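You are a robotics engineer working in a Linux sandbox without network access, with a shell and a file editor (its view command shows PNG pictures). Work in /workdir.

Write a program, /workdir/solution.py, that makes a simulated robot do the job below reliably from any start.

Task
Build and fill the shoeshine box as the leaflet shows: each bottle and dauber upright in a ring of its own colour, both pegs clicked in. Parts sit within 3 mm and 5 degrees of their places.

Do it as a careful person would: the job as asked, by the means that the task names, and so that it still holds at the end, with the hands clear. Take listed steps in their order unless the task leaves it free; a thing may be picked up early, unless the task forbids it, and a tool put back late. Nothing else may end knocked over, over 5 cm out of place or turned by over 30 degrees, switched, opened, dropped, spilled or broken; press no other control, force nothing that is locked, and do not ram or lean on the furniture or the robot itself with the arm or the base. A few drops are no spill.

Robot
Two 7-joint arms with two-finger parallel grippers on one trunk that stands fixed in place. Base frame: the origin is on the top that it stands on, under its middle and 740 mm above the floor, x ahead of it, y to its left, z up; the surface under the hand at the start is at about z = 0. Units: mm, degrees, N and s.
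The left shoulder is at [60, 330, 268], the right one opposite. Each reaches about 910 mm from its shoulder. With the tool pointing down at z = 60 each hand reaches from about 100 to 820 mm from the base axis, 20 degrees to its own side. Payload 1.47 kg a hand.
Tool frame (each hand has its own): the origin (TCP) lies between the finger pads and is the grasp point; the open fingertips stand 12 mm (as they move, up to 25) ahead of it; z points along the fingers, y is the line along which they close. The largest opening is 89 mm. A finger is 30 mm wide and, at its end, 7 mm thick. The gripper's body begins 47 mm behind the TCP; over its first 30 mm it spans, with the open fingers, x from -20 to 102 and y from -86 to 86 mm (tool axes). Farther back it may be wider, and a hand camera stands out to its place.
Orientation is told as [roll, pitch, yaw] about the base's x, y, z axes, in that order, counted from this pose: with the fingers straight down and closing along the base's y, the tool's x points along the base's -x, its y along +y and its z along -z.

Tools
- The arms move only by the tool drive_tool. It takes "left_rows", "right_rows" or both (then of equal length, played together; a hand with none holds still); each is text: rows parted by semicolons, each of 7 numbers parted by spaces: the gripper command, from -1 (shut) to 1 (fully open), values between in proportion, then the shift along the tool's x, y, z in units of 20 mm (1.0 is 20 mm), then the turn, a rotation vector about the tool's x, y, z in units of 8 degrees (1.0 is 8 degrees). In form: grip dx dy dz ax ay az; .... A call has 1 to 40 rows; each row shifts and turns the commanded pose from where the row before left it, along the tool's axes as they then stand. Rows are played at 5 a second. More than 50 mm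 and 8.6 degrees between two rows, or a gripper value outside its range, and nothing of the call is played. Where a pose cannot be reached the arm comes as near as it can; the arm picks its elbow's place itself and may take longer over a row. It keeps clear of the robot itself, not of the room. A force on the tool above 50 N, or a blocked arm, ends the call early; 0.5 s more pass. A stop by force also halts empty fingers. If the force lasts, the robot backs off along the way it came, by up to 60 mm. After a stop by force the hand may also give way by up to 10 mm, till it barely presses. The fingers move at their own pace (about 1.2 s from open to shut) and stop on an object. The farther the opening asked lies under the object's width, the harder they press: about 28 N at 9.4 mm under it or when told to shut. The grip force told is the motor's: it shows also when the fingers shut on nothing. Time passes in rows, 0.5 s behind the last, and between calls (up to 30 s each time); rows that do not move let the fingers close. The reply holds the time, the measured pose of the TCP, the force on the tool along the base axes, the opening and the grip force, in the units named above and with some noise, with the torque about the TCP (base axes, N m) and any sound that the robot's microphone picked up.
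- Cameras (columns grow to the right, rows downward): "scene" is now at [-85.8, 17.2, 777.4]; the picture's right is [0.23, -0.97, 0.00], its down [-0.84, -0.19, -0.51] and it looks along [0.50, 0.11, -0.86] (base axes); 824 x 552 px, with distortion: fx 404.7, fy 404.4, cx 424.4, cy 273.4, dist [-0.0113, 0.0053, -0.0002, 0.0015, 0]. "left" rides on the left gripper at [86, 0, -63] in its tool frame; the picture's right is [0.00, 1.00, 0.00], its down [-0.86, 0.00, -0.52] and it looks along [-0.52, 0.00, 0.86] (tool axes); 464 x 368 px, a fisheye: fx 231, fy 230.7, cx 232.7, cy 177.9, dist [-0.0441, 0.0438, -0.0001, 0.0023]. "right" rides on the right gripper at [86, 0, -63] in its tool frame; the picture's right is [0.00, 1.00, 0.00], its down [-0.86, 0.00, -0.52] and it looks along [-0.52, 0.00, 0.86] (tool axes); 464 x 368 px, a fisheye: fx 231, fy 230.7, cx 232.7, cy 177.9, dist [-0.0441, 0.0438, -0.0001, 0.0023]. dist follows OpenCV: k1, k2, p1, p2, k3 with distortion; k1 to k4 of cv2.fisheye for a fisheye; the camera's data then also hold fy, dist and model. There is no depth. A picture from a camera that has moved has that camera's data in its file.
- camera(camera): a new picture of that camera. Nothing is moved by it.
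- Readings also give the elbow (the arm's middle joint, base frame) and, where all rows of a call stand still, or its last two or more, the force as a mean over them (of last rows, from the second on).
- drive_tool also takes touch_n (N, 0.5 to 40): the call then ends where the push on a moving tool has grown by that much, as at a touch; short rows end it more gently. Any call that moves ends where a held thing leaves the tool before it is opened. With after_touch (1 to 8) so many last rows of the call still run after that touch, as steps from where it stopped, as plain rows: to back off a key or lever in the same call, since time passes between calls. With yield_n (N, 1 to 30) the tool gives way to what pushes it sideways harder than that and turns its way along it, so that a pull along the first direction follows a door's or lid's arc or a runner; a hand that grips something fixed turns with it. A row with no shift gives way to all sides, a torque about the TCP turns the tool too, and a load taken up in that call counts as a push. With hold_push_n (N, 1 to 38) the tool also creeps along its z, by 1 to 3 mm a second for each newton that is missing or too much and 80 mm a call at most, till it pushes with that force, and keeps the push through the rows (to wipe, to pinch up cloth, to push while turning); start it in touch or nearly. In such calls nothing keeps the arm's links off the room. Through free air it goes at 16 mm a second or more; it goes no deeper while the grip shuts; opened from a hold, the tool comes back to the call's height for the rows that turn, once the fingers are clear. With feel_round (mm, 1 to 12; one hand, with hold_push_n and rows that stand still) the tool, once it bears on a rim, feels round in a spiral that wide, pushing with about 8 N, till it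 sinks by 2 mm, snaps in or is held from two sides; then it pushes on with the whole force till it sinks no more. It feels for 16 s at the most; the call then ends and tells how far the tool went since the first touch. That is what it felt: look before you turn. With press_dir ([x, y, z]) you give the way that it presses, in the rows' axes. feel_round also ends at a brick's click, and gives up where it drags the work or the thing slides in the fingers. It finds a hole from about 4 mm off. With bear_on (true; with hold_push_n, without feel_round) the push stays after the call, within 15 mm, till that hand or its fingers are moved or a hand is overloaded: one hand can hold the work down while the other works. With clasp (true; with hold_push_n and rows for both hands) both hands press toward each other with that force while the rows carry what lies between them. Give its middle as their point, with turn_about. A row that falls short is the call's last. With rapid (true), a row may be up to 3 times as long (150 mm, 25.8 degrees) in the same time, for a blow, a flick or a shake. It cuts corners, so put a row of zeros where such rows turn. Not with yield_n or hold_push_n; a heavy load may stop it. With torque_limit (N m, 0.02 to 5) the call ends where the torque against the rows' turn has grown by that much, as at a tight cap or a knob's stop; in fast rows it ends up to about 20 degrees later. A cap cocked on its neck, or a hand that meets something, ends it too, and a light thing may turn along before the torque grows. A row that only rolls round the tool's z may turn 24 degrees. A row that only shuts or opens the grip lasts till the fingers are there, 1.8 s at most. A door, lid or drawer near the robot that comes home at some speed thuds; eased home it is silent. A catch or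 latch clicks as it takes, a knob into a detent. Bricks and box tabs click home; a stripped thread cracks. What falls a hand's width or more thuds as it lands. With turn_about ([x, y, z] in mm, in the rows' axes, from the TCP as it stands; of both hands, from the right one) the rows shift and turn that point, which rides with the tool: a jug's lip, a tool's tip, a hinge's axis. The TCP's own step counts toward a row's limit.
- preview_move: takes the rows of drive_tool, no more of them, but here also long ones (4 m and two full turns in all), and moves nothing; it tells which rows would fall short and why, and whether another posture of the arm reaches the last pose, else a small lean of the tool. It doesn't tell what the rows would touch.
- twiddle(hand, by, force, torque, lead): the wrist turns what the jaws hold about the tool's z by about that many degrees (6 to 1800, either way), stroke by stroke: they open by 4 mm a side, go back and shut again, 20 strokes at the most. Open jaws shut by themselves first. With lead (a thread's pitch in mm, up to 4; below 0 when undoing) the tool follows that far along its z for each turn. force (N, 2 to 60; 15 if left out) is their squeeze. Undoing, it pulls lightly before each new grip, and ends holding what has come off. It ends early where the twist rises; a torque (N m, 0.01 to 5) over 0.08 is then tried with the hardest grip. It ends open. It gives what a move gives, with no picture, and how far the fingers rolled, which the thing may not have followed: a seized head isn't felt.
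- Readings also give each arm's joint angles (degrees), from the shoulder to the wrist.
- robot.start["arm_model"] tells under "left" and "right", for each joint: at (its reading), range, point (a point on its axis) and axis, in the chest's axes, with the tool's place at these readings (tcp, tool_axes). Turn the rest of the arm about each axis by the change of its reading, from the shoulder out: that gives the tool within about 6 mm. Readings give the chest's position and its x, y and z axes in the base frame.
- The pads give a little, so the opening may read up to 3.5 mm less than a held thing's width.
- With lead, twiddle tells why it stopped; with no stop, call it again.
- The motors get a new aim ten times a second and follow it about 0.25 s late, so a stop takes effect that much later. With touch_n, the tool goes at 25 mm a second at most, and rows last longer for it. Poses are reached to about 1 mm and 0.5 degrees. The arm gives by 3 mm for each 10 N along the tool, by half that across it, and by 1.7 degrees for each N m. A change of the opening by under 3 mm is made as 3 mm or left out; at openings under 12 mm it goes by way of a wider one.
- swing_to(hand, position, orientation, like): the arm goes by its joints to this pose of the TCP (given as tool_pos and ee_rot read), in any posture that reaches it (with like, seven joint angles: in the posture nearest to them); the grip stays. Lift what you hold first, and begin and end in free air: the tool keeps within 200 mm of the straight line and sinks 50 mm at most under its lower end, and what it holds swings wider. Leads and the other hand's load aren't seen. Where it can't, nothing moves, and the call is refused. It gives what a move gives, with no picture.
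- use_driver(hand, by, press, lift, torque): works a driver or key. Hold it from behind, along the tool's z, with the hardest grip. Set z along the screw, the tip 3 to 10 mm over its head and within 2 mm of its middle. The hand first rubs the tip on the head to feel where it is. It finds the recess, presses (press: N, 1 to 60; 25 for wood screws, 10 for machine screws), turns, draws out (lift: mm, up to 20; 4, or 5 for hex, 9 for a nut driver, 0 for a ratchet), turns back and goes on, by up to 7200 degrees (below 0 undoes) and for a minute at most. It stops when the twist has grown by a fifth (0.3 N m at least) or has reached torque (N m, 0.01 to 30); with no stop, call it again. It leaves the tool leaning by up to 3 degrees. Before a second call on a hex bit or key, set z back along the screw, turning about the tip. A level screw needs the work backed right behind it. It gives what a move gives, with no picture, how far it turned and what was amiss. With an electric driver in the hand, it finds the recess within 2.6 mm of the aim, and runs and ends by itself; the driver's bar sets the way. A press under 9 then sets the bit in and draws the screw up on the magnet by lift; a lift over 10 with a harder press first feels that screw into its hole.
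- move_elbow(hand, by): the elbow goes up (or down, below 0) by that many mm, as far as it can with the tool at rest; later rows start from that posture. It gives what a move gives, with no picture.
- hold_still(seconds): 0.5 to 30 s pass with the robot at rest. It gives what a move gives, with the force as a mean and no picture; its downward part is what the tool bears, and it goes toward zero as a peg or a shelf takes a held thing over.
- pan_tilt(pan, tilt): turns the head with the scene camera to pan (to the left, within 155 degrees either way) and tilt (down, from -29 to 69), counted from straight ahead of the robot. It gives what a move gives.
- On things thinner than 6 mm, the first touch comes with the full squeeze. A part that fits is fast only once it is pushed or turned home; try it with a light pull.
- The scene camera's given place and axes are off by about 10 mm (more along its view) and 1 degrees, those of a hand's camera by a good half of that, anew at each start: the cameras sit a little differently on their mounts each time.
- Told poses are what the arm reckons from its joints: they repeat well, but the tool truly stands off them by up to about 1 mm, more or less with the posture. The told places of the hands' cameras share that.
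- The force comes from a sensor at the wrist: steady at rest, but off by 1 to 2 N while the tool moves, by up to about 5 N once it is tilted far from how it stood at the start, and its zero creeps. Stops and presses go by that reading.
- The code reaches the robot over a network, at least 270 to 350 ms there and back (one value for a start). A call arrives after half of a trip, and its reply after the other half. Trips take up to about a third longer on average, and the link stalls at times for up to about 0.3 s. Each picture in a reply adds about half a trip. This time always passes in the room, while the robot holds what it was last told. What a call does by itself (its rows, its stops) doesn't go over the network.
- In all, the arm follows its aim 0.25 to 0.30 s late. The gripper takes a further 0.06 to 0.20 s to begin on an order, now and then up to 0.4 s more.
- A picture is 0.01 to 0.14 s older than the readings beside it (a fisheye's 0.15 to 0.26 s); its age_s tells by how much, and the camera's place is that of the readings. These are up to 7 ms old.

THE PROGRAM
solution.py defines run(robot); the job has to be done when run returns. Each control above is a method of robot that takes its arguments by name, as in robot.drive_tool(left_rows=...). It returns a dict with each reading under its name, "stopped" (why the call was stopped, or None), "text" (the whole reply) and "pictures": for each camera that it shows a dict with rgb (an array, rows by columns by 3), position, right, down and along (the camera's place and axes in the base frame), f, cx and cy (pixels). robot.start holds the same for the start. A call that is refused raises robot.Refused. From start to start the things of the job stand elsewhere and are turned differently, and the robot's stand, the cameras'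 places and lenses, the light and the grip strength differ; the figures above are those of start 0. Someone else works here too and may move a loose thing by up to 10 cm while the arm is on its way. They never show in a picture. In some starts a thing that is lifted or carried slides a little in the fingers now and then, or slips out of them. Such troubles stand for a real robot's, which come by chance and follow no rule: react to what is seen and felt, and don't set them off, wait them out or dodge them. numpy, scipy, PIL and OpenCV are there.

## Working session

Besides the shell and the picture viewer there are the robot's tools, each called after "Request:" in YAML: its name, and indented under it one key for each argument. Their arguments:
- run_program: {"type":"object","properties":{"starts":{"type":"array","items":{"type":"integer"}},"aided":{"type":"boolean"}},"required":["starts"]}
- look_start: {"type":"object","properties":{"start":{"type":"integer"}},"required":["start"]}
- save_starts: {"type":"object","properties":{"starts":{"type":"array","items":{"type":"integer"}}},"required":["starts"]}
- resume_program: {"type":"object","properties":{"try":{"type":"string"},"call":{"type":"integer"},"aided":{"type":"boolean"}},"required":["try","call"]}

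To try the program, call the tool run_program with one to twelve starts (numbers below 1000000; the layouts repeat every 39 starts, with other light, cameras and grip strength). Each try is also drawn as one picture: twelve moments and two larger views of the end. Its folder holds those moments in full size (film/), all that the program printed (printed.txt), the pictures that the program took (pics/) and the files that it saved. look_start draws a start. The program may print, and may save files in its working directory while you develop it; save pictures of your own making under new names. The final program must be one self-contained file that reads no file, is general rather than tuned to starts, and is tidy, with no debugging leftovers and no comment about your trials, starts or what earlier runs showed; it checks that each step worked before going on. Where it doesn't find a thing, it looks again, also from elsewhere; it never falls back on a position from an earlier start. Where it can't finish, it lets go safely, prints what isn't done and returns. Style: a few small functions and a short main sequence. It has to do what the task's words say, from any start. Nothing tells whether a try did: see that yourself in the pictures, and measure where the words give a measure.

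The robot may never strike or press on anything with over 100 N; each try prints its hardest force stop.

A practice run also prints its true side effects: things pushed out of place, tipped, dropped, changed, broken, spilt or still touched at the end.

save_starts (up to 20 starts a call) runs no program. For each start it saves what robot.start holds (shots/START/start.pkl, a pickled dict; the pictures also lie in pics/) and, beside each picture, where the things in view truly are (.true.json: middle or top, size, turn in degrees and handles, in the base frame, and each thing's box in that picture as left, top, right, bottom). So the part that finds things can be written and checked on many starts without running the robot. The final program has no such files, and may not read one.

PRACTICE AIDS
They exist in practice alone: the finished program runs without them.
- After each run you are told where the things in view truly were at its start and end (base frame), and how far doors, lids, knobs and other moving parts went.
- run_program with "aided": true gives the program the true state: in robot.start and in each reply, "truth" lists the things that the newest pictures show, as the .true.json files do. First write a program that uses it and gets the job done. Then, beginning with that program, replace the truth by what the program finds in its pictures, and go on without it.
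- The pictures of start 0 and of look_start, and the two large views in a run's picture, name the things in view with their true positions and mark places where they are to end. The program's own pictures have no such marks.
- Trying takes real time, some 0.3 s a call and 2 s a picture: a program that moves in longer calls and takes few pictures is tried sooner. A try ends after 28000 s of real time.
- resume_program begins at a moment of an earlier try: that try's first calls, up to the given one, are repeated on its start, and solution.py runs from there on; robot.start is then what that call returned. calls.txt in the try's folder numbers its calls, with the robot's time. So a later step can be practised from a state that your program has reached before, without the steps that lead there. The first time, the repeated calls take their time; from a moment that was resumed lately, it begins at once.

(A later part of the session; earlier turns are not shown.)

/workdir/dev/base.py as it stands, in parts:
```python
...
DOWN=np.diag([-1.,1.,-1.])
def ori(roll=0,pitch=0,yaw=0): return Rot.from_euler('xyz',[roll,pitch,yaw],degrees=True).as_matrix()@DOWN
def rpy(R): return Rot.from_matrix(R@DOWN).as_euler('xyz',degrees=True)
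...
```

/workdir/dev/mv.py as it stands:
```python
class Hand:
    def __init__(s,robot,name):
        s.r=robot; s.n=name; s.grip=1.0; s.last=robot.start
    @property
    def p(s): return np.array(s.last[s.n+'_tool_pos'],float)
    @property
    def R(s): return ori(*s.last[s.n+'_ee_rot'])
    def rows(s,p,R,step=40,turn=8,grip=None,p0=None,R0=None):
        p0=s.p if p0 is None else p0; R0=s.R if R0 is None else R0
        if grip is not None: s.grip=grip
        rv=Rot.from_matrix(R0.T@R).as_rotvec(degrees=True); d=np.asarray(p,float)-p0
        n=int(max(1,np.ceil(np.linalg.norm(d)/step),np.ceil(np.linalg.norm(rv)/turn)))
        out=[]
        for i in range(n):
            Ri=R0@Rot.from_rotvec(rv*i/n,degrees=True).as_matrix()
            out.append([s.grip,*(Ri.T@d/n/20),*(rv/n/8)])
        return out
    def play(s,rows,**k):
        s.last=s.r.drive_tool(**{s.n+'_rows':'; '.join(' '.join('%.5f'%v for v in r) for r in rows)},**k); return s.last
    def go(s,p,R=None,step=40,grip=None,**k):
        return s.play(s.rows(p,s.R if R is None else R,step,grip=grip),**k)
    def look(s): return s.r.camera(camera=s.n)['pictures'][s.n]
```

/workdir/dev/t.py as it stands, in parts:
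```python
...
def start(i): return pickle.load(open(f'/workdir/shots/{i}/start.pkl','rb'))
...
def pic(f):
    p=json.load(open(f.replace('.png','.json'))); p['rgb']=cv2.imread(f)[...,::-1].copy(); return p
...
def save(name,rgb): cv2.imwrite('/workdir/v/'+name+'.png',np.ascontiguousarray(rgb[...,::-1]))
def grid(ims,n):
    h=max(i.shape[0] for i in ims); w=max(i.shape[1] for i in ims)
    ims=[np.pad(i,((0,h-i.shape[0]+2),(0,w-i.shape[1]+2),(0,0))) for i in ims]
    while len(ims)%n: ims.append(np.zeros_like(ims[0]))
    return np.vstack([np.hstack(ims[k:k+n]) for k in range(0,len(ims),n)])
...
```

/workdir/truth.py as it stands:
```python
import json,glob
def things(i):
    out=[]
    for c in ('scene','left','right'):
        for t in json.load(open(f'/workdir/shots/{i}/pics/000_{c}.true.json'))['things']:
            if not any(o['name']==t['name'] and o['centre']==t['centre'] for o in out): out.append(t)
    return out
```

View /workdir/v/a.png

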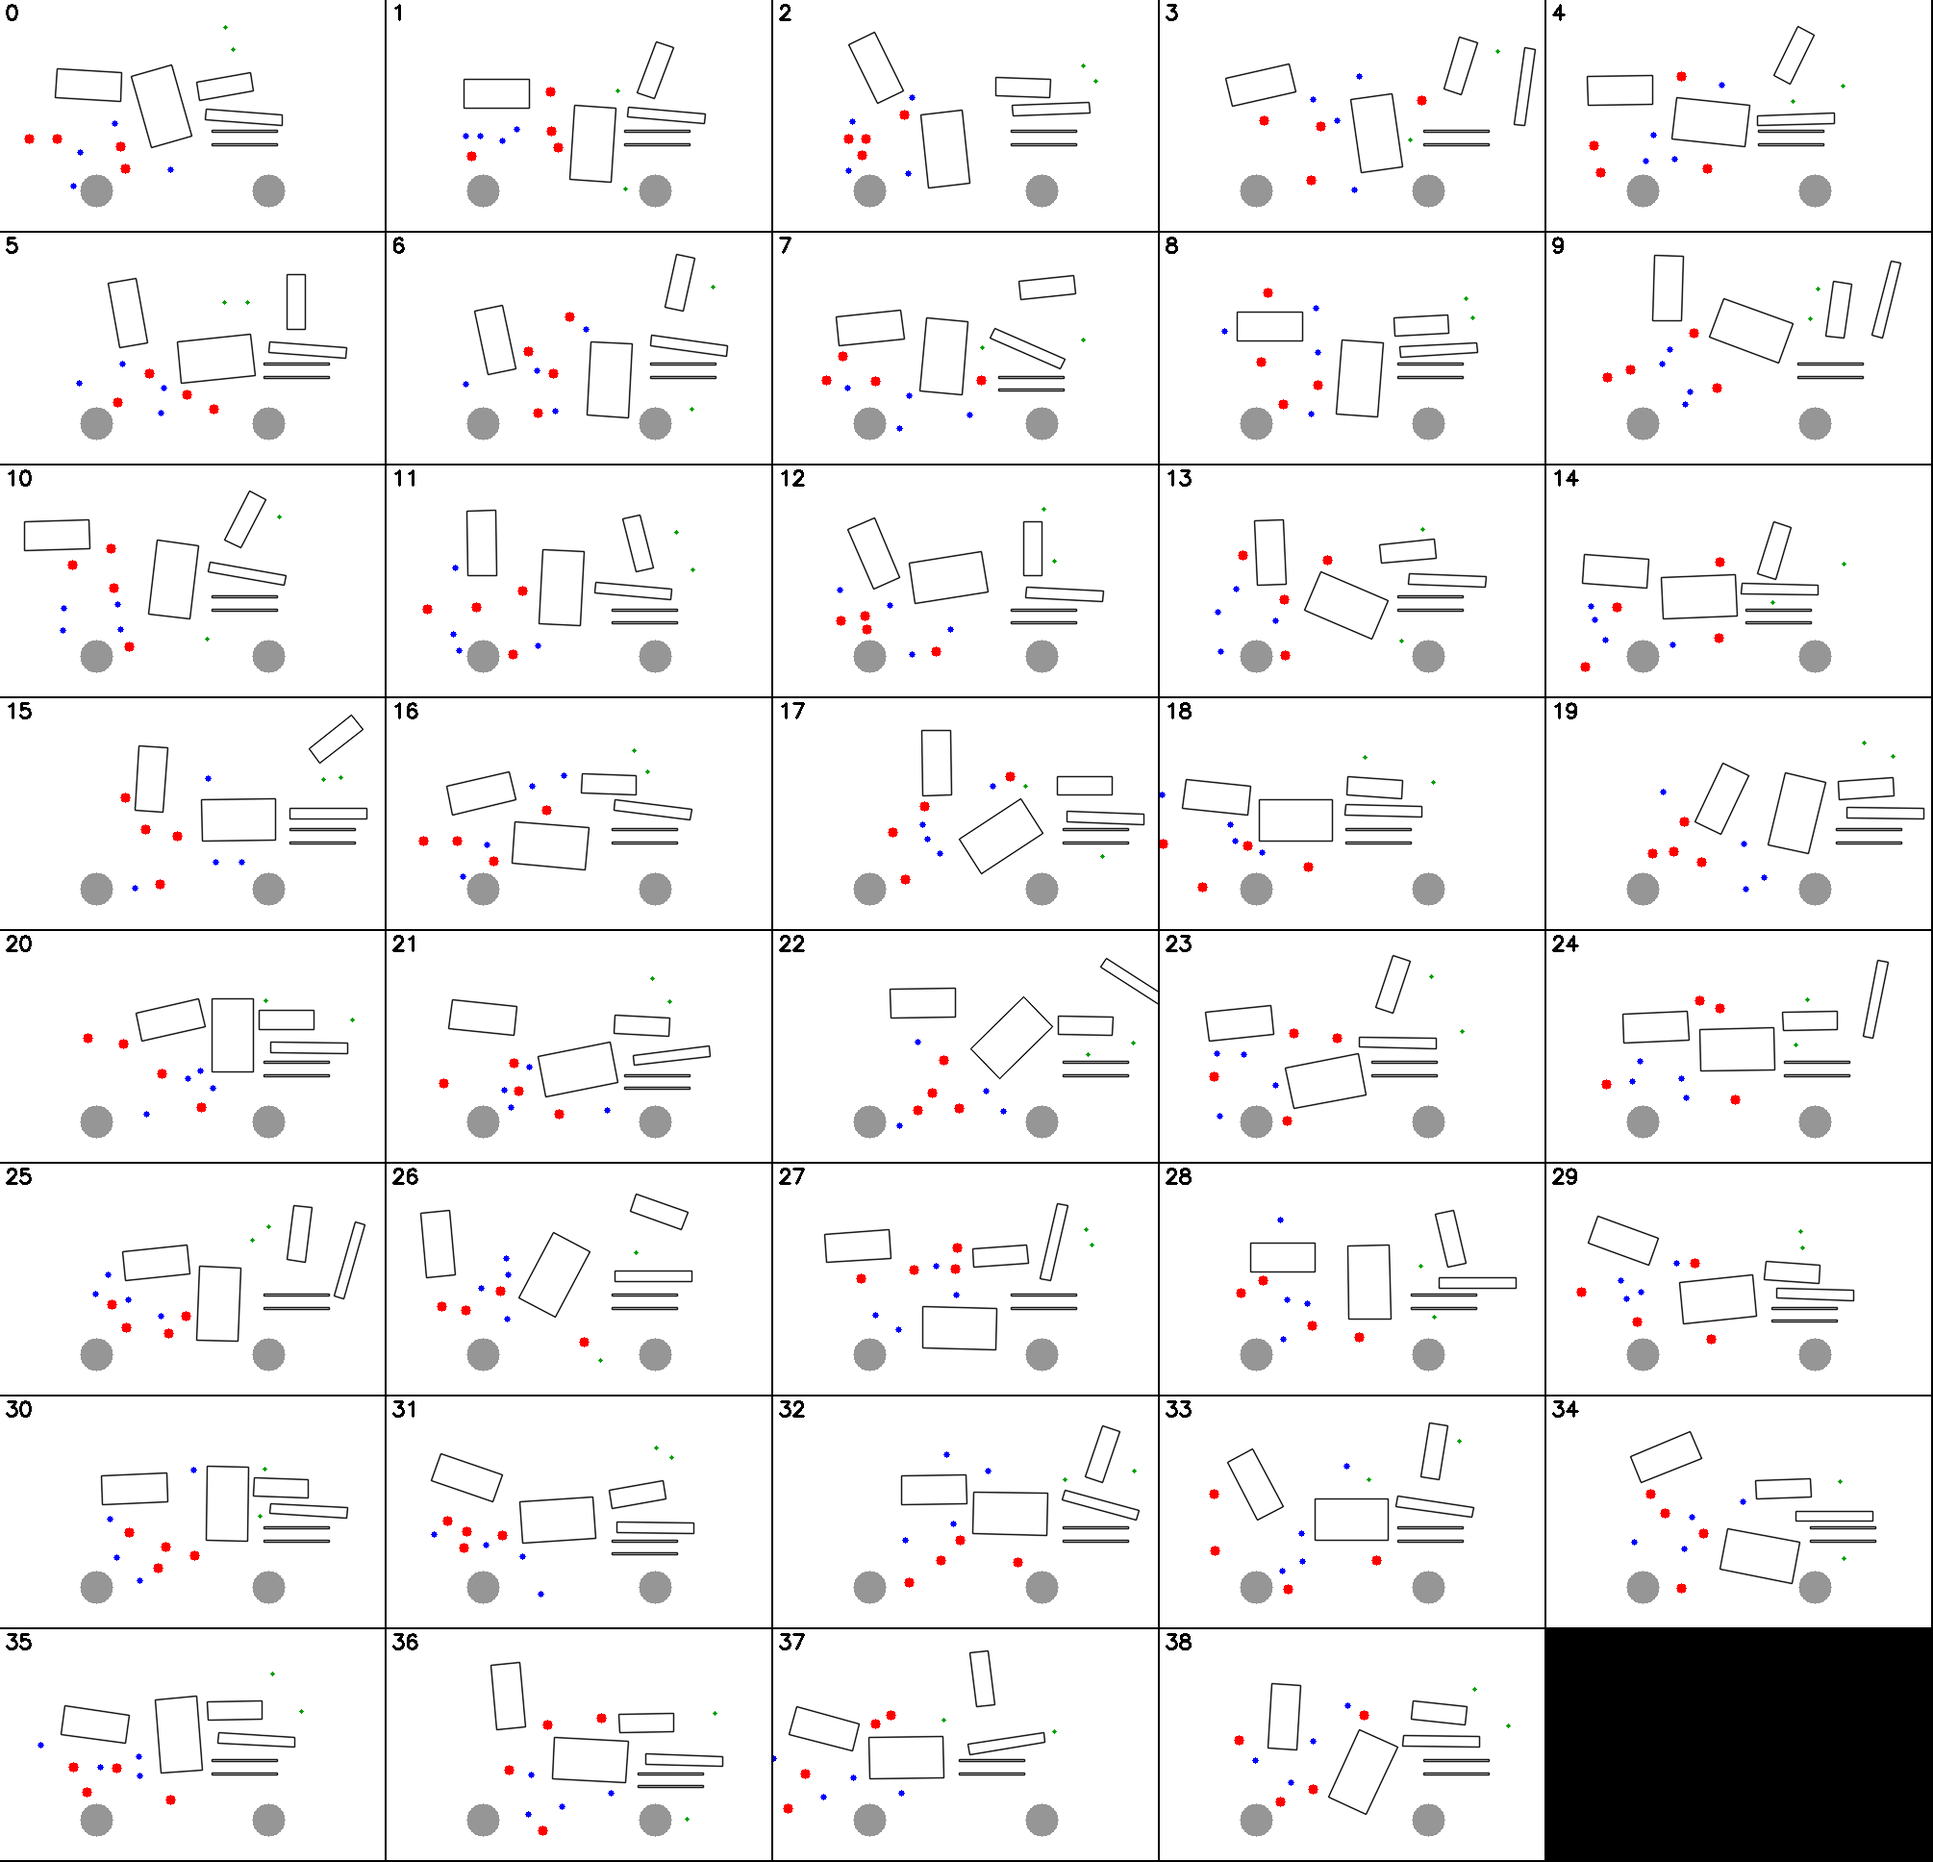

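```bash
cd /workdir
cat > solution.py <<'E'
exec(open('/workdir/dev/base.py').read()); exec(open('/workdir/dev/mv.py').read())
def pose(az,r,z,psi,tilt,side=330):
    p=np.array([60+r*np.cos(np.radians(az)),side+r*np.sin(np.radians(az)),z])
    R=Rot.from_euler('z',az,degrees=True).as_matrix()@Rot.from_euler('y',tilt,degrees=True).as_matrix()@ori(0,0,180+psi)
    return p,R
def run(robot):
    L=Hand(robot,'left'); R=Hand(robot,'right')
    p,Q=pose(20,260,250,0,0)
    r=robot.swing_to(hand='left',position=list(p),orientation=list(rpy(Q)),like=[-20,-30,0,30,0,60,0]); print(r['text']); L.last=r
    first=True
    for psi in (0,90,160):
      for tilt in (0,15,30,45):
        for rr in (200,160,130,110,90):
            p,Q=pose(20,rr,72,psi,tilt)
            rows=L.rows(p,Q,step=30)
            q=robot.preview_move(left_rows='; '.join(' '.join('%.5f'%v for v in r) for r in rows))
            if first: print(q.keys()); first=False
            print(psi,tilt,rr,len(rows),q['text'][:330].replace('\n',' | '))
            if 'short' in q['text'] and rr>100 and psi: break
E
```

```text
(no output)
```

Request:
run_program:
  starts: [19]

```text
start 19: the program ran to its end; ended at 21 s after 49 calls; force stops 0; side effects: none; picture: runs/006_start19/film.png
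truly, at the start (base frame, mm): shoeshine frame middle [353.0, -261.0, 75.0], turned -13.0 degrees; side board middle [240.0, -540.0, 31.0], turned -90.0 degrees; side board middle [290.0, -540.0, 31.0], turned -90.0 degrees; cream bottle middle [200.0, 294.0, 44.0], turned 32.0 degrees; cream dauber middle [234.0, -59.0, 43.0], turned -159.0 degrees; cream bottle middle [206.0, 214.0, 44.0], turned -151.0 degrees; cream dauber middle [61.0, -63.0, 43.0], turned -163.0 degrees; cream bottle middle [166.0, 106.0, 44.0], turned -174.0 degrees; cream dauber middle [106.0, -135.0, 43.0], turned 48.0 degrees; cream bottle middle [321.0, 174.0, 44.0], turned 68.0 degrees; cream dauber middle [436.0, 254.0, 43.0], turned -62.0 degrees; hole plate middle [410.0, 28.0, 16.0], turned -26.0 degrees; top bar middle [354.0, -601.0, 19.0], turned -91.0 degrees; footrest middle [449.0, -528.0, 14.0], turned -86.0 degrees; lock peg middle [572.0, -633.0, 21.0], turned -127.0 degrees; lock peg middle [624.0, -519.0, 21.0], turned -27.0 degrees
truly, at the end (base frame, mm): shoeshine frame middle [353.0, -261.0, 75.0], turned -13.0 degrees; side board middle [240.0, -540.0, 31.0], turned -90.0 degrees; side board middle [290.0, -540.0, 31.0], turned -90.0 degrees; cream bottle middle [200.0, 294.0, 44.0], turned 32.0 degrees; cream dauber middle [234.0, -59.0, 43.0], turned -159.0 degrees; cream bottle middle [206.0, 214.0, 44.0], turned -151.0 degrees; cream dauber middle [61.0, -63.0, 43.0], turned -163.0 degrees; cream bottle middle [166.0, 106.0, 44.0], turned -174.0 degrees; cream dauber middle [106.0, -135.0, 43.0], turned 48.0 degrees; cream bottle middle [321.0, 174.0, 44.0], turned 68.0 degrees; cream dauber middle [436.0, 254.0, 43.0], turned -62.0 degrees; hole plate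 middle [410.0, 28.0, 16.0], turned -26.0 degrees; top bar middle [354.0, -601.0, 19.0], turned -91.0 degrees; footrest middle [449.0, -528.0, 14.0], turned -86.0 degrees; lock peg middle [572.0, -633.0, 21.0], turned -127.0 degrees; lock peg middle [624.0, -519.0, 21.0], turned -27.0 degrees
s the last pose from here)
90 15 200 12 every row is in reach
90 15 160 12 every row is in reach
90 15 130 12 left hand would fall short: row 12 (row 12: the arm would meet the robot's body; short by 18.0 mm and 8.0 degrees; no clear posture reaches the last pose from here; it does with the tool turned by [-10.0, 28.0, 0.0] degrees about the base axes)
90 30 200 12 every row is in reach
90 30 160 12 every row is in reach
90 30 130 12 left hand would fall short: row 12 (row 12: the arm would meet the robot's body; short by 6.0 mm and 2.0 degrees; no clear posture reaches the last pose from here; it does with the tool turned by [-5.0, 14.0, 0.0] degrees about the base axes)
90 45 200 13 every row is in reach
90 45 160 13 every row is in reach
90 45 130 13 every row is in reach
90 45 110 13 left hand would fall short: row 13 (row 13: the arm would meet the robot's body; short by 18.0 mm and 8.0 degrees; no clear posture reaches the last pose from here; it does with the tool turned by [-10.0, 28.0, 0.0] degrees about the base axes)
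160 0 200 21 every row is in reach
160 0 160 21 left hand would fall short: row 20, 21 (row 20: joint 4, 7 at its end (1 is at the shoulder); short by 10.0 mm and 8.0 degrees; no clear posture reaches the last pose from here; it does with the tool turned by [-15.0, 0.0, 0.0] degrees about the base axes)
160 15 200 21 every row is in reach
160 15 160 21 every row is in reach
160 15 130 21 left hand would fall short: row 21 (row 21: the arm would meet the robot's body; short by 9.0 mm and 7.0 degrees; no clear posture reaches the last pose from here; it does with the tool turned by [-15.0, 0.0, 4.0] degrees about the base axes)
160 30 200 21 every row is in reach
160 30 160 21 every row is in reach
160 30 130 21 every row is in reach
160 30 110 21 every row is in reach
160 30 90 21 left hand would fall short: row 18, 19, 20, 21 (row 18: the arm would meet the robot's body; short by 7.0 mm and 5.0 degrees; no clear posture reaches the last pose from here; it does with the tool turned by [-26.0, 1.0, 14.0] degrees about the base axes)
160 45 200 21 every row is in reach
160 45 160 21 every row is in reach
160 45 130 21 every row is in reach
160 45 110 21 every row is in reach
160 45 90 21 left hand would fall short: row 19, 20, 21 (row 19: the arm would meet the robot's body; short by 4.0 mm and 3.0 degrees; no clear posture reaches the last pose from here; it does with the tool turned by [-18.0, 22.0, 9.0] degrees about the base axes)
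```

```bash
cd /workdir; head -48 runs/006_start19/printed.txt | cut -c1-260
```

```text
t: 4.7
left_tool_pos: [304.6, 418.7, 249.7]
left_ee_rot: [0.2, 0.0, -160.2]
left_wrist_force: [-0.1, 0.2, 0.3]
left_moment: [-0.02, -0.01, 0.02]
left_grip_width: 88.8
left_grip_force: 0.1
left_joint angles: [74.8, -94.8, -43.4, 142.3, -52.6, 120.4, 65.4]
left_elbow: [17.0, 623.9, 281.9]
right_tool_pos: [362.3, -531.3, 284.4]
right_ee_rot: [0.0, 0.0, 0.0]
right_wrist_force: [0.0, 0.0, 0.0]
right_moment: [0.0, 0.0, 0.0]
right_grip_width: 88.8
right_grip_force: 0.0
right_joint angles: [-55.7, -23.8, 18.6, 129.5, 7.7, 73.3, 139.2]
right_elbow: [33.0, -260.9, 556.1]
chest position: [-0.0, 0.1, 267.9]
chest axes: [[1.0, 0.0, 0.0], [0.0, 1.0, 0.0], [0.0, 0.0, 1.0]]
head pan, tilt: [-17.9, 60.0]
dict_keys(['stopped', 'text', 'every row is in reach', 'pictures'])
0 0 200 7 every row is in reach
0 0 160 7 every row is in reach
0 0 130 8 left hand would fall short: row 8 (row 8: joint 2, 4 at its end (1 is at the shoulder); short by 26.0 mm and 0.0 degrees; another posture of the arm reaches the last pose)
0 0 110 8 left hand would fall short: row 7, 8 (row 7: joint 2, 4 at its end (1 is at the shoulder); short by 12.0 mm and 0.0 degrees; no clear posture reaches the last pose from here; it does with the tool turned by [-5.0, 14.0, 0.0] degrees about the base ax
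0 0 90 9 left hand would fall short: row 8, 9 (row 8: joint 2, 4 at its end (1 is at the shoulder); short by 29.0 mm and 0.0 degrees; no clear posture reaches the last pose from here)
0 15 200 7 every row is in reach
0 15 160 7 every row is in reach
0 15 130 8 every row is in reach
0 15 110 8 every row is in reach
0 15 90 9 left hand would fall short: row 9 (row 9: the arm would meet the robot's body; short by 14.0 mm and 1.0 degrees; no clear posture reaches the last pose from here; it does with the tool turned by [-13.0, 6.0, 3.0] degrees about the base axes)
0 30 200 7 every row is in reach
0 30 160 7 every row is in reach
0 30 130 8 every row is in reach
0 30 110 8 every row is in reach
0 30 90 9 every row is in reach
0 45 200 7 every row is in reach
0 45 160 7 every row is in reach
0 45 130 8 every row is in reach
0 45 110 8 every row is in reach
0 45 90 9 every row is in reach
90 0 200 12 every row is in reach
90 0 160 12 every row is in reach
90 0 130 12 left hand would fall short: row 10, 11, 12 (row 10: the arm would meet the robot's body; short by 4.0 mm and 1.0 degrees; no clear posture reaches the last pose from here)
90 15 200 12 every row is in reach
90 15 160 12 every row is in reach
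90 15 130 12 left hand would fall short: row 12 (row 12: the arm would meet the robot's body; short by 18.0 mm and 8.0 degrees; no clear posture reaches the last pose from here; it does with the tool turned by [-10.0, 28.0, 0.0] degrees about the base axes)
90 30 200 12 every row is in reach
```

```bash
cd /workdir/dev; python3 -c "
from t import *
np.set_printoptions(precision=2,suppress=True,linewidth=150)
def fk(m,q):
    R=np.eye(3); t=np.zeros(3); P=[];A=[]
    for p,a,d in zip(np.array(m['point']),np.array(m['axis']),np.radians(np.array(q)-m['at'])):
        P.append(R@p+t); A.append(R@a)
        Q=Rot.from_rotvec(a/np.linalg.norm(a)*d).as_matrix(); t=t+R@(p-Q@p); R=R@Q
    return R@m['tcp']+t, R@np.array(m['tool_axes']).T, np.array(P),np.array(A)
for i in (0,5):
  for h in ('left','right'):
    m=start(i)['arm_model'][h]
    p,R,P,A=fk(m,[0]*7); print(h,p,'\n',R); print(np.c_[P,A])
m=start(19)['arm_model']['left']
print(fk(m,[74.8, -94.8, -43.4, 142.3, -52.6, 120.4, 65.4])[0]+[0,0,268])
"

```

```text
left [-40.96 330.04 882.34] 
 [[-1.  0.  0.]
 [-0. -1. -0.]
 [ 0. -0.  1.]]
[[ 60.   330.     0.     0.     0.    -1.  ]
 [ 60.   330.     0.     0.     1.     0.  ]
 [ 60.05 330.01 292.97   0.    -0.    -1.  ]
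 [112.51 330.02 293.08   0.     1.     0.  ]
 [ 35.07 330.01 635.62  -0.     0.    -1.  ]
 [ 35.07 330.01 635.62  -0.     1.     0.  ]
 [-40.97 330.01 732.54  -0.     0.    -1.  ]]
right [ -41.1  -329.93  882.33] 
 [[-1. -0.  0.]
 [ 0. -1.  0.]
 [ 0.  0.  1.]]
[[  60.   -330.      0.      0.      0.      1.  ]
 [  60.   -330.      0.      0.      1.      0.  ]
 [  59.96 -329.99  293.02    0.      0.      1.  ]
 [ 112.52 -330.    293.      0.      1.      0.  ]
 [  34.98 -329.99  635.48    0.     -0.      1.  ]
 [  34.98 -329.99  635.48    0.      1.      0.  ]
 [ -41.09 -330.02  732.53    0.      0.      1.  ]]
left [-41.03 329.96 882.4 ] 
 [[-1. -0.  0.]
 [ 0. -1. -0.]
 [ 0. -0.  1.]]
[[ 60.   330.     0.     0.     0.    -1.  ]
 [ 60.   330.     0.     0.     1.     0.  ]
 [ 59.98 329.98 293.03   0.    -0.    -1.  ]
 [112.49 330.01 293.07   0.     1.     0.  ]
 [ 35.   330.06 635.58  -0.     0.    -1.  ]
 [ 35.   330.06 635.58   0.     1.    -0.  ]
 [-41.   330.   732.6   -0.     0.    -1.  ]]
right [ -41.07 -330.1   882.29] 
 [[-1. -0. -0.]
 [ 0. -1. -0.]
 [-0. -0.  1.]]
[[  60.   -330.      0.      0.      0.      1.  ]
 [  60.   -330.      0.      0.      1.      0.  ]
 [  60.03 -329.98  293.02    0.      0.      1.  ]
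 [ 112.47 -330.    293.02    0.      1.      0.  ]
 [  34.98 -329.96  635.56   -0.     -0.      1.  ]
 [  34.98 -329.96  635.56   -0.      1.      0.  ]
 [ -41.01 -330.05  732.49   -0.     -0.      1.  ]]
[304.63 418.94 249.62]
```

```bash
cd /workdir; cat > dev/mv.py <<'E'
BASE={'left':np.array([60,330,0.]),'right':np.array([60,-330,0.])}
CAM=np.array([86,0,-63.]); ALONG=np.array([-.5176,0,.8556])
def rz(a): return Rot.from_euler('z',a,degrees=True).as_matrix()
def rv(v): return Rot.from_rotvec(v,degrees=True).as_matrix()
def polar(h,p,R):
    d=p-BASE[h]; az=np.degrees(np.arctan2(d[1],d[0])); Q=rz(-az)@R
    ax=np.cross([0,0,-1.],Q[:,2]); s=np.linalg.norm(ax); lean=ax/(s+1e-12)*np.degrees(np.arctan2(s,-Q[2,2]))
    x=(rv(-lean)@Q)[:,0]
    return np.array([np.hypot(d[0],d[1]),az,d[2],np.degrees(np.arctan2(x[1],x[0])),lean[0],lean[1]])
def unpolar(h,c):
    return BASE[h]+rz(c[1])@[c[0],0,c[2]], rz(c[1])@rv([c[4],c[5],0])@ori(0,0,180+c[3])
def fk(m,q):
    R=np.eye(3); t=np.zeros(3); P=[];A=[]
    for p,a,d in zip(np.array(m['point']),np.array(m['axis']),np.radians(np.array(q)-m['at'])):
        P.append(R@p+t); A.append(R@a)
        Q=Rot.from_rotvec(a/np.linalg.norm(a)*d).as_matrix(); t=t+R@(p-Q@p); R=R@Q
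    return R@m['tcp']+t+[0,0,268], R@np.array(m['tool_axes']).T, np.array(P)+[0,0,268],np.array(A)
def ik(m,h,p,R):
    c=polar(h,p,R); s=-1 if h=='left' else 1
    q=np.array([s*c[1],-10,0,120,0,70,-s*c[3]]); free=[0,1,3,4,5,6]
    for _ in range(40):
        t,Q,P,A=fk(m,q); e=np.r_[p-t,200*Rot.from_matrix(R@Q.T).as_rotvec()]
        if np.abs(e).max()<.05: break
        J=np.c_[np.cross(A,t-P),200*A].T[:,free]
        d=np.degrees(np.linalg.solve(J.T@J+100*np.eye(6),J.T@e)); q[free]+=d*min(1,20/np.abs(d).max())
    return q,np.abs(e).max()
class Hand:
    def __init__(s,robot,name):
        s.r=robot; s.n=name; s.grip=1.0; s.last=robot.start; s.sync(); s.model=robot.start.get('arm_model',{}).get(name)
    @property
    def p(s): return np.array(s.last[s.n+'_tool_pos'],float)
    @property
    def R(s): return ori(*s.last[s.n+'_ee_rot'])
    @property
    def F(s): return np.array(s.last[s.n+'_wrist_force'],float)
    @property
    def q(s): return s.last[s.n+'_joint angles']
    def sync(s): s.cp,s.cR=s.p,s.R
    def play(s,poses,**k):
        for i in range(0,len(poses),40):
            rows=[]
            for p,R in poses[i:i+40]:
                rows.append([s.grip,*(s.cR.T@(p-s.cp)/20),*(Rot.from_matrix(s.cR.T@R).as_rotvec(degrees=True)/8)]); s.cp,s.cR=np.array(p,float),R
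            s.last=s.r.drive_tool(**{s.n+'_rows':'; '.join(' '.join('%.5f'%v for v in r) for r in rows)},**k)
            if s.last['stopped']: print('STOPPED',s.last['stopped']); s.sync(); break
        return s.last
    def line(s,p,R=None,step=40,rest=0,**k):
        R=s.cR if R is None else R; p=np.array(p,float)
        w=Rot.from_matrix(s.cR.T@R).as_rotvec(degrees=True)
        n=int(max(1,np.ceil(np.linalg.norm(p-s.cp)/step),np.ceil(np.linalg.norm(w)/8)))
        return s.play([(s.cp+(p-s.cp)*i/n,s.cR@rv(w*i/n)) for i in range(1,n+1)]+[(p,R)]*rest,**k)
    def go(s,p,R=None,step=40,rest=2):
        R=s.cR if R is None else R; p=np.array(p,float)
        a,b=polar(s.n,s.cp,s.cR),polar(s.n,p,R); d=b-a
        n=int(np.ceil(max(1,np.linalg.norm([d[0],d[2],np.radians(d[1])*max(a[0],b[0])])/step,(abs(d[1]+d[3])+np.hypot(d[4],d[5])+abs(d[1])*np.radians(max(np.hypot(*a[4:]),np.hypot(*b[4:]))))/8,abs(d[3])/16)))
        return s.play([unpolar(s.n,a+d*i/n) for i in range(1,n+1)]+[(p,R)]*rest)
    def swing(s,p,R):
        q,e=ik(s.model,s.n,np.array(p,float),R)
        s.last=s.r.swing_to(hand=s.n,position=[float(v) for v in p],orientation=[float(v) for v in rpy(R)],like=[float(v) for v in q]); s.sync()
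        print('swing',np.round(q),round(e,2),s.q)
    def fingers(s,w):
        s.grip=float(np.clip(w/44.5-1,-1,1)); return s.play([(s.cp,s.cR)])
    def look(s): return s.r.camera(camera=s.n)['pictures'][s.n]
    def view(s,X,d,R):
        s.go(np.array(X)-R@ALONG*d-R@CAM,R,rest=3); 
        print('view',np.round(s.p-s.cp,1),np.round(rpy(s.R@s.cR.T@DOWN),1),np.round(s.q))
        return s.look()
def aim(az,pitch=0):
    "tool with the camera on the side az, leaning by pitch toward the camera's side"
    return rz(az)@rv([0,pitch,0])@ori(0,0,180)
E
cat > solution.py <<'E'
exec(open('/workdir/dev/base.py').read()); exec(open('/workdir/dev/mv.py').read())
def run(robot):
    L=Hand(robot,'left'); R=Hand(robot,'right')
    L.swing(*unpolar('left',[330,50,380,0,0,0])); R.swing(*unpolar('right',[330,-50,380,0,0,0]))
    t=robot.camera(camera='scene'); print(t['truth'][:2])
    L.look(); R.look()
    # frame at (323,-35), long along y; walls at y=+99 and -169
    R.go([323,-100,330],aim(90,0))
    R.view([323,-165,150],170,aim(90,-31))
    R.view([323,-161,80],190,aim(90,0))
    R.view([323,-161,60],170,aim(90,15))
    R.view([385,-161,60],160,aim(90,0))
    R.view([260,-161,60],160,aim(90,0))
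    R.view([385,-161,60],180,aim(90,-31))
    R.go([323,-100,300],aim(90,0)); R.go([350,-100,300],aim(0,0))
    R.view([385,-161,60],190,aim(30,0))
    R.view([323,-35,80],260,aim(0,0))
    R.view([323,-35,80],300,aim(0,-31))
    R.go([323,-100,300],aim(0,0)); R.go([323,-100,300],aim(-90,0))
    R.view([323,91,80],190,aim(-90,0))
    R.view([323,91,60],170,aim(-90,15))
    R.view([323,95,150],170,aim(-90,-31))
    R.go([323,-100,300],aim(-90,0))
    R.view([323,-177,100],220,aim(-90,15))
    R.view([265,-440,30],200,aim(-90,15))
    R.view([371,-480,20],160,aim(-90,15))
    R.go(*unpolar('right',[330,-50,380,0,0,0]))
    for az,pit,d in ((0,-31,230),(90,0,220),(-90,0,220),(0,10,200)):
        L.view([458,336,6],d,aim(az,pit))
E
cd dev; python3 -c "
from t import *
print([(t['name'][6:],t['centre'][:2]) for t in things(33) if 'cream' in t['name']])"
```

```text
[('bottle', [419.0, 494.0]), ('dauber', [526.0, -15.0]), ('bottle', [164.0, -132.0]), ('dauber', [125.0, 232.0]), ('bottle', [52.0, 210.0]), ('dauber', [270.0, 157.0]), ('bottle', [203.0, 489.0]), ('dauber', [161.0, 152.0])]
```

Request:
run_program:
  starts: [33]
  aided: true

```text
start 33: the program ran to its end; ended at 95 s after 50 calls; force stops 0; side effects: none; picture: runs/007_start33/film.png
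truly, at the start (base frame, mm): shoeshine frame middle [323.0, -35.0, 75.0], turned -90.0 degrees; side board middle [240.0, -340.0, 31.0], turned -90.0 degrees; side board middle [290.0, -340.0, 31.0], turned -90.0 degrees; cream bottle middle [419.0, 494.0, 44.0], turned -74.0 degrees; cream dauber middle [526.0, -15.0, 43.0], turned 66.0 degrees; cream bottle middle [164.0, -132.0, 44.0], turned -79.0 degrees; cream dauber middle [125.0, 232.0, 43.0], turned -139.0 degrees; cream bottle middle [52.0, 210.0, 44.0], turned 113.0 degrees; cream dauber middle [270.0, 157.0, 43.0], turned -86.0 degrees; cream bottle middle [203.0, 489.0, 44.0], turned 146.0 degrees; cream dauber middle [161.0, 152.0, 43.0], turned -123.0 degrees; hole plate middle [458.0, 336.0, 16.0], turned -152.0 degrees; top bar middle [371.0, -356.0, 19.0], turned 82.0 degrees; footrest middle [585.0, -353.0, 14.0], turned 171.0 degrees; lock peg middle [475.0, -100.0, 21.0], turned -65.0 degrees; lock peg middle [625.0, -450.0, 21.0], turned 25.0 degrees
truly, at the end (base frame, mm): shoeshine frame middle [363.0, -110.0, 75.0], turned -66.0 degrees; side board middle [240.0, -340.0, 31.0], turned -90.0 degrees; side board middle [290.0, -355.0, 31.0], turned -90.0 degrees; cream bottle middle [419.0, 494.0, 44.0], turned -74.0 degrees; cream dauber middle [526.0, -15.0, 43.0], turned 66.0 degrees; cream bottle middle [164.0, -132.0, 44.0], turned -79.0 degrees; cream dauber middle [125.0, 232.0, 43.0], turned -139.0 degrees; cream bottle middle [52.0, 210.0, 44.0], turned 113.0 degrees; cream dauber middle [270.0, 157.0, 43.0], turned -86.0 degrees; cream bottle middle [203.0, 489.0, 44.0], turned 146.0 degrees; cream dauber middle [161.0, 152.0, 43.0], turned -123.0 degrees; hole plate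 middle [445.0, 273.0, 16.0], turned -151.0 degrees; top bar middle [389.0, -384.0, 19.0], turned 69.0 degrees; footrest middle [585.0, -353.0, 14.0], turned 171.0 degrees; lock peg middle [475.0, -100.0, 21.0], turned -65.0 degrees; lock peg middle [625.0, -450.0, 21.0], turned 25.0 degrees
swing [-50. -28.   0. 118.  -0.  90.   0.] 0.0 [-50.5, -27.7, 0.2, 118.1, 0.4, 89.4, -0.3]
swing [-50. -28.   0. 118.   0.  90.  -0.] 0.0 [-50.6, -27.6, 0.5, 118.1, 0.1, 89.5, -0.2]
[{'name': 'shoeshine frame', 'centre': [323.0, -35.0, 75.0], 'size': [284.0, 160.0, 150.0], 'yaw': -90.0, 'tilt': 0, 'foot_top_z': [0.0, 150.0]}, {'name': 'side board', 'centre': [240.0, -340.0, 31.0], 'size': [251.0, 8.0, 50.0], 'yaw': -90.0, 'tilt': 0, 'foot_top_z': [6.0, 56.0]}]
view [0.7 0.5 0.7] [ 0.1 -0.2 -0. ] [   3.  -41.    0.  157.   35.   66. -102.]
view [0.6 1.2 0.7] [ 0.1 -0.3 -0. ] [  2. -31.  31. 150.  18.  58. -70.]
view [0.4 0.5 1.1] [-0.  -0.2 -0.1] [ -6. -19.  48. 145.   3.  58. -53.]
view [1.6 1.5 2.1] [-0.  -0.1 -0.2] [ -8. -14.  35. 146.  11.  46. -72.]
view [0.6 0.2 0.9] [-0.1 -0.1  0.1] [  8. -42.  34. 164.  26.  56. -71.]
view [0.8 1.6 2.8] [-0.4 -0.8  0.3] [   4.  -18.    3.  153.   44.   49. -115.]
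view [-0.4  0.2  1.1] [-0.1 -0.3  0.1] [-20. -18.  46. 142.  16.  52. -15.]
view [0.4 0.1 1.1] [-0.1  0.   0.1] [-24. -18.  62. 123.  17.  67.  29.]
view [1.  0.  1.3] [0.3 0.1 0.2] [  1. -59.  52. 144.  26.  56.  35.]
view [0.6 0.7 0.5] [-0.2 -0.2  0.3] [-48. -44.  90. 114.  47.  73. 114.]
view [ 0.9 -0.   1. ] [0.1 0.  0.2] [-42. -39.  89. 130.  63.  57. 100.]
view [0.5 0.3 0.9] [ 0.2 -0.2  0.2] [-81. -60. 107.  59.  32. 113. 129.]
view [0.5 0.4 0.4] [ 0.  -0.1 -0.1] [-26. -47.  28. 154.  37.  75.  73.]
view [0.8 0.9 0.9] [-0.   0.   0.2] [-49. -26.   4. 158.  14.  60.  36.]
view [1.1 0.2 1. ] [ 0.  -0.1  0.1] [-44.  -3.  10. 144.  17.  49.  43.]
view [-1.2  0.5 -0.7] [ 0.3  0.2 -0.1] [ -5. -28.  12. 173.  27.   4. -20.]
view [-1.5  0.4 -1.6] [0.1 0.3 0. ] [-46.  -7.  41. 140.   6.  46.  81.]
view [-1.3 -0.  -1.3] [0.4 0.1 0.2] [-25.  -6.  28. 140.   4.  45. -89.]
view [-1.   0.1 -1.8] [ 0.2  0.2 -0.1] [-30.  12.  30. 124.  -7.  56.   5.]
```

```bash
cd /workdir/dev; python3 -c "
from t import *
fs=sorted(glob.glob('../runs/007_start33/pics/*.png'))[6:]
print([f[-13:] for f in fs])
ims=[pic(f)['rgb'][::-1,::-1] for f in fs]
save('b',grid(ims,4))
"; cat ../runs/007_start33/calls.txt | tr '\n' ';' | sed 's/ s drive_tool//g'
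```

```text
['010_right.png', '013_right.png', '015_right.png', '017_right.png', '020_right.png', '023_right.png', '028_right.png', '031_right.png', '033_right.png', '039_right.png', '041_right.png', '044_right.png', '048_right.png', '050_right.png', '053_right.png', '/057_left.png', '/060_left.png', '/063_left.png', '/065_left.png']
1 3.6 s swing_to;2 7.4 s swing_to;3 7.8 s camera;4 8.2 s camera;5 8.7 s camera;6 13.8;7 16.2;8 16.5 s camera;9 19.2;10 19.5 s camera;11 21.6;12 21.9 s camera;13 24.1;14 24.4 s camera;15 26.9;16 27.1 s camera;17 30.0;18 30.3 s camera;19 32.9;20 36.6;21 38.9;22 39.1 s camera;23 41.6;24 41.9 s camera;25 44.5;26 44.9 s camera;27 47.3;28 51.0;29 53.6;30 54.0 s camera;31 56.0;32 56.3 s camera;33 59.3;34 59.6 s camera;35 62.5;36 64.9;37 65.2 s camera;38 68.4;39 68.7 s camera;40 71.0;41 71.3 s camera;42 74.3;43 78.5;44 78.8 s camera;45 83.7;46 84.0 s camera;47 90.2;48 90.5 s camera;49 94.8;50 95.2 s camera;
```

View /workdir/v/b.png

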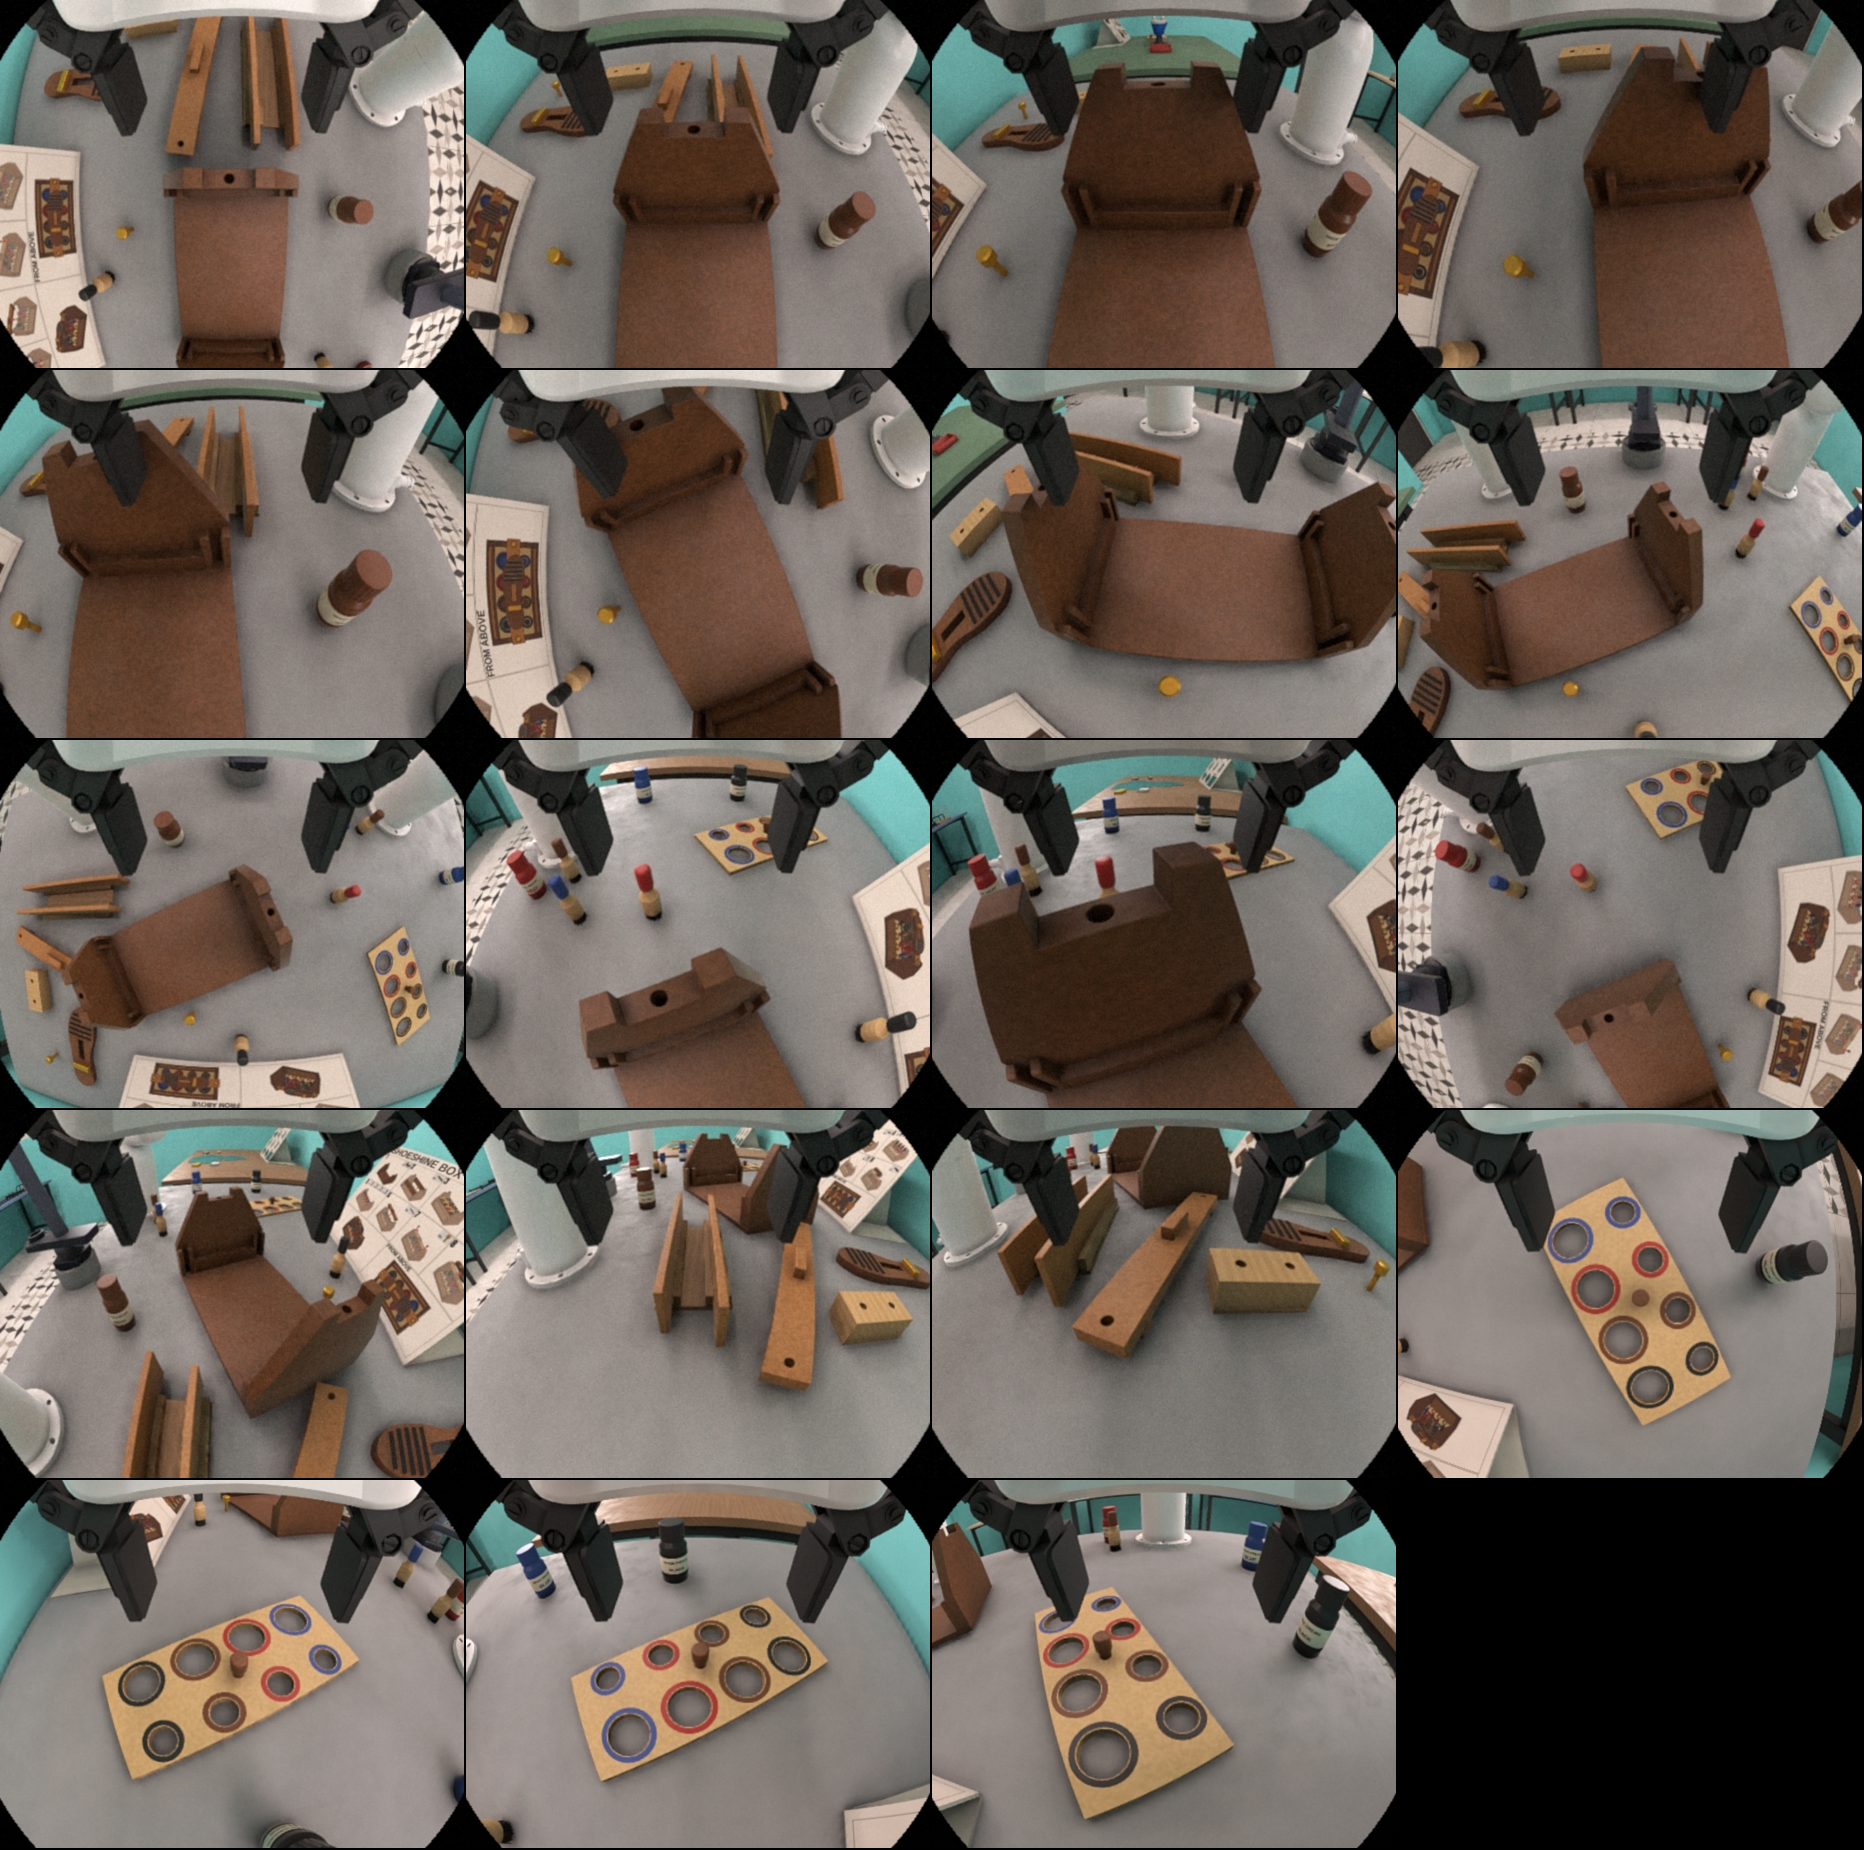

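```bash
cd /workdir/dev; python3 -c "
from t import *
P=lambda n:pic(f'../runs/007_start33/pics/{n:03d}_right.png')['rgb'][::-1,::-1]
def z(im,x,y,w,h,s):
    c=cv2.resize(im[y:y+h,x:x+w],None,fx=s,fy=s,interpolation=cv2.INTER_CUBIC).astype(float)
    return (255*np.clip(c/170,0,1)**.65).astype(np.uint8)
save('a',grid([z(P(15),115,50,230,190,4),z(P(41),30,95,310,265,3),z(P(28),90,130,150,160,5),z(P(10),150,150,165,70,5)],2))
"
```

```text
(no output)
```

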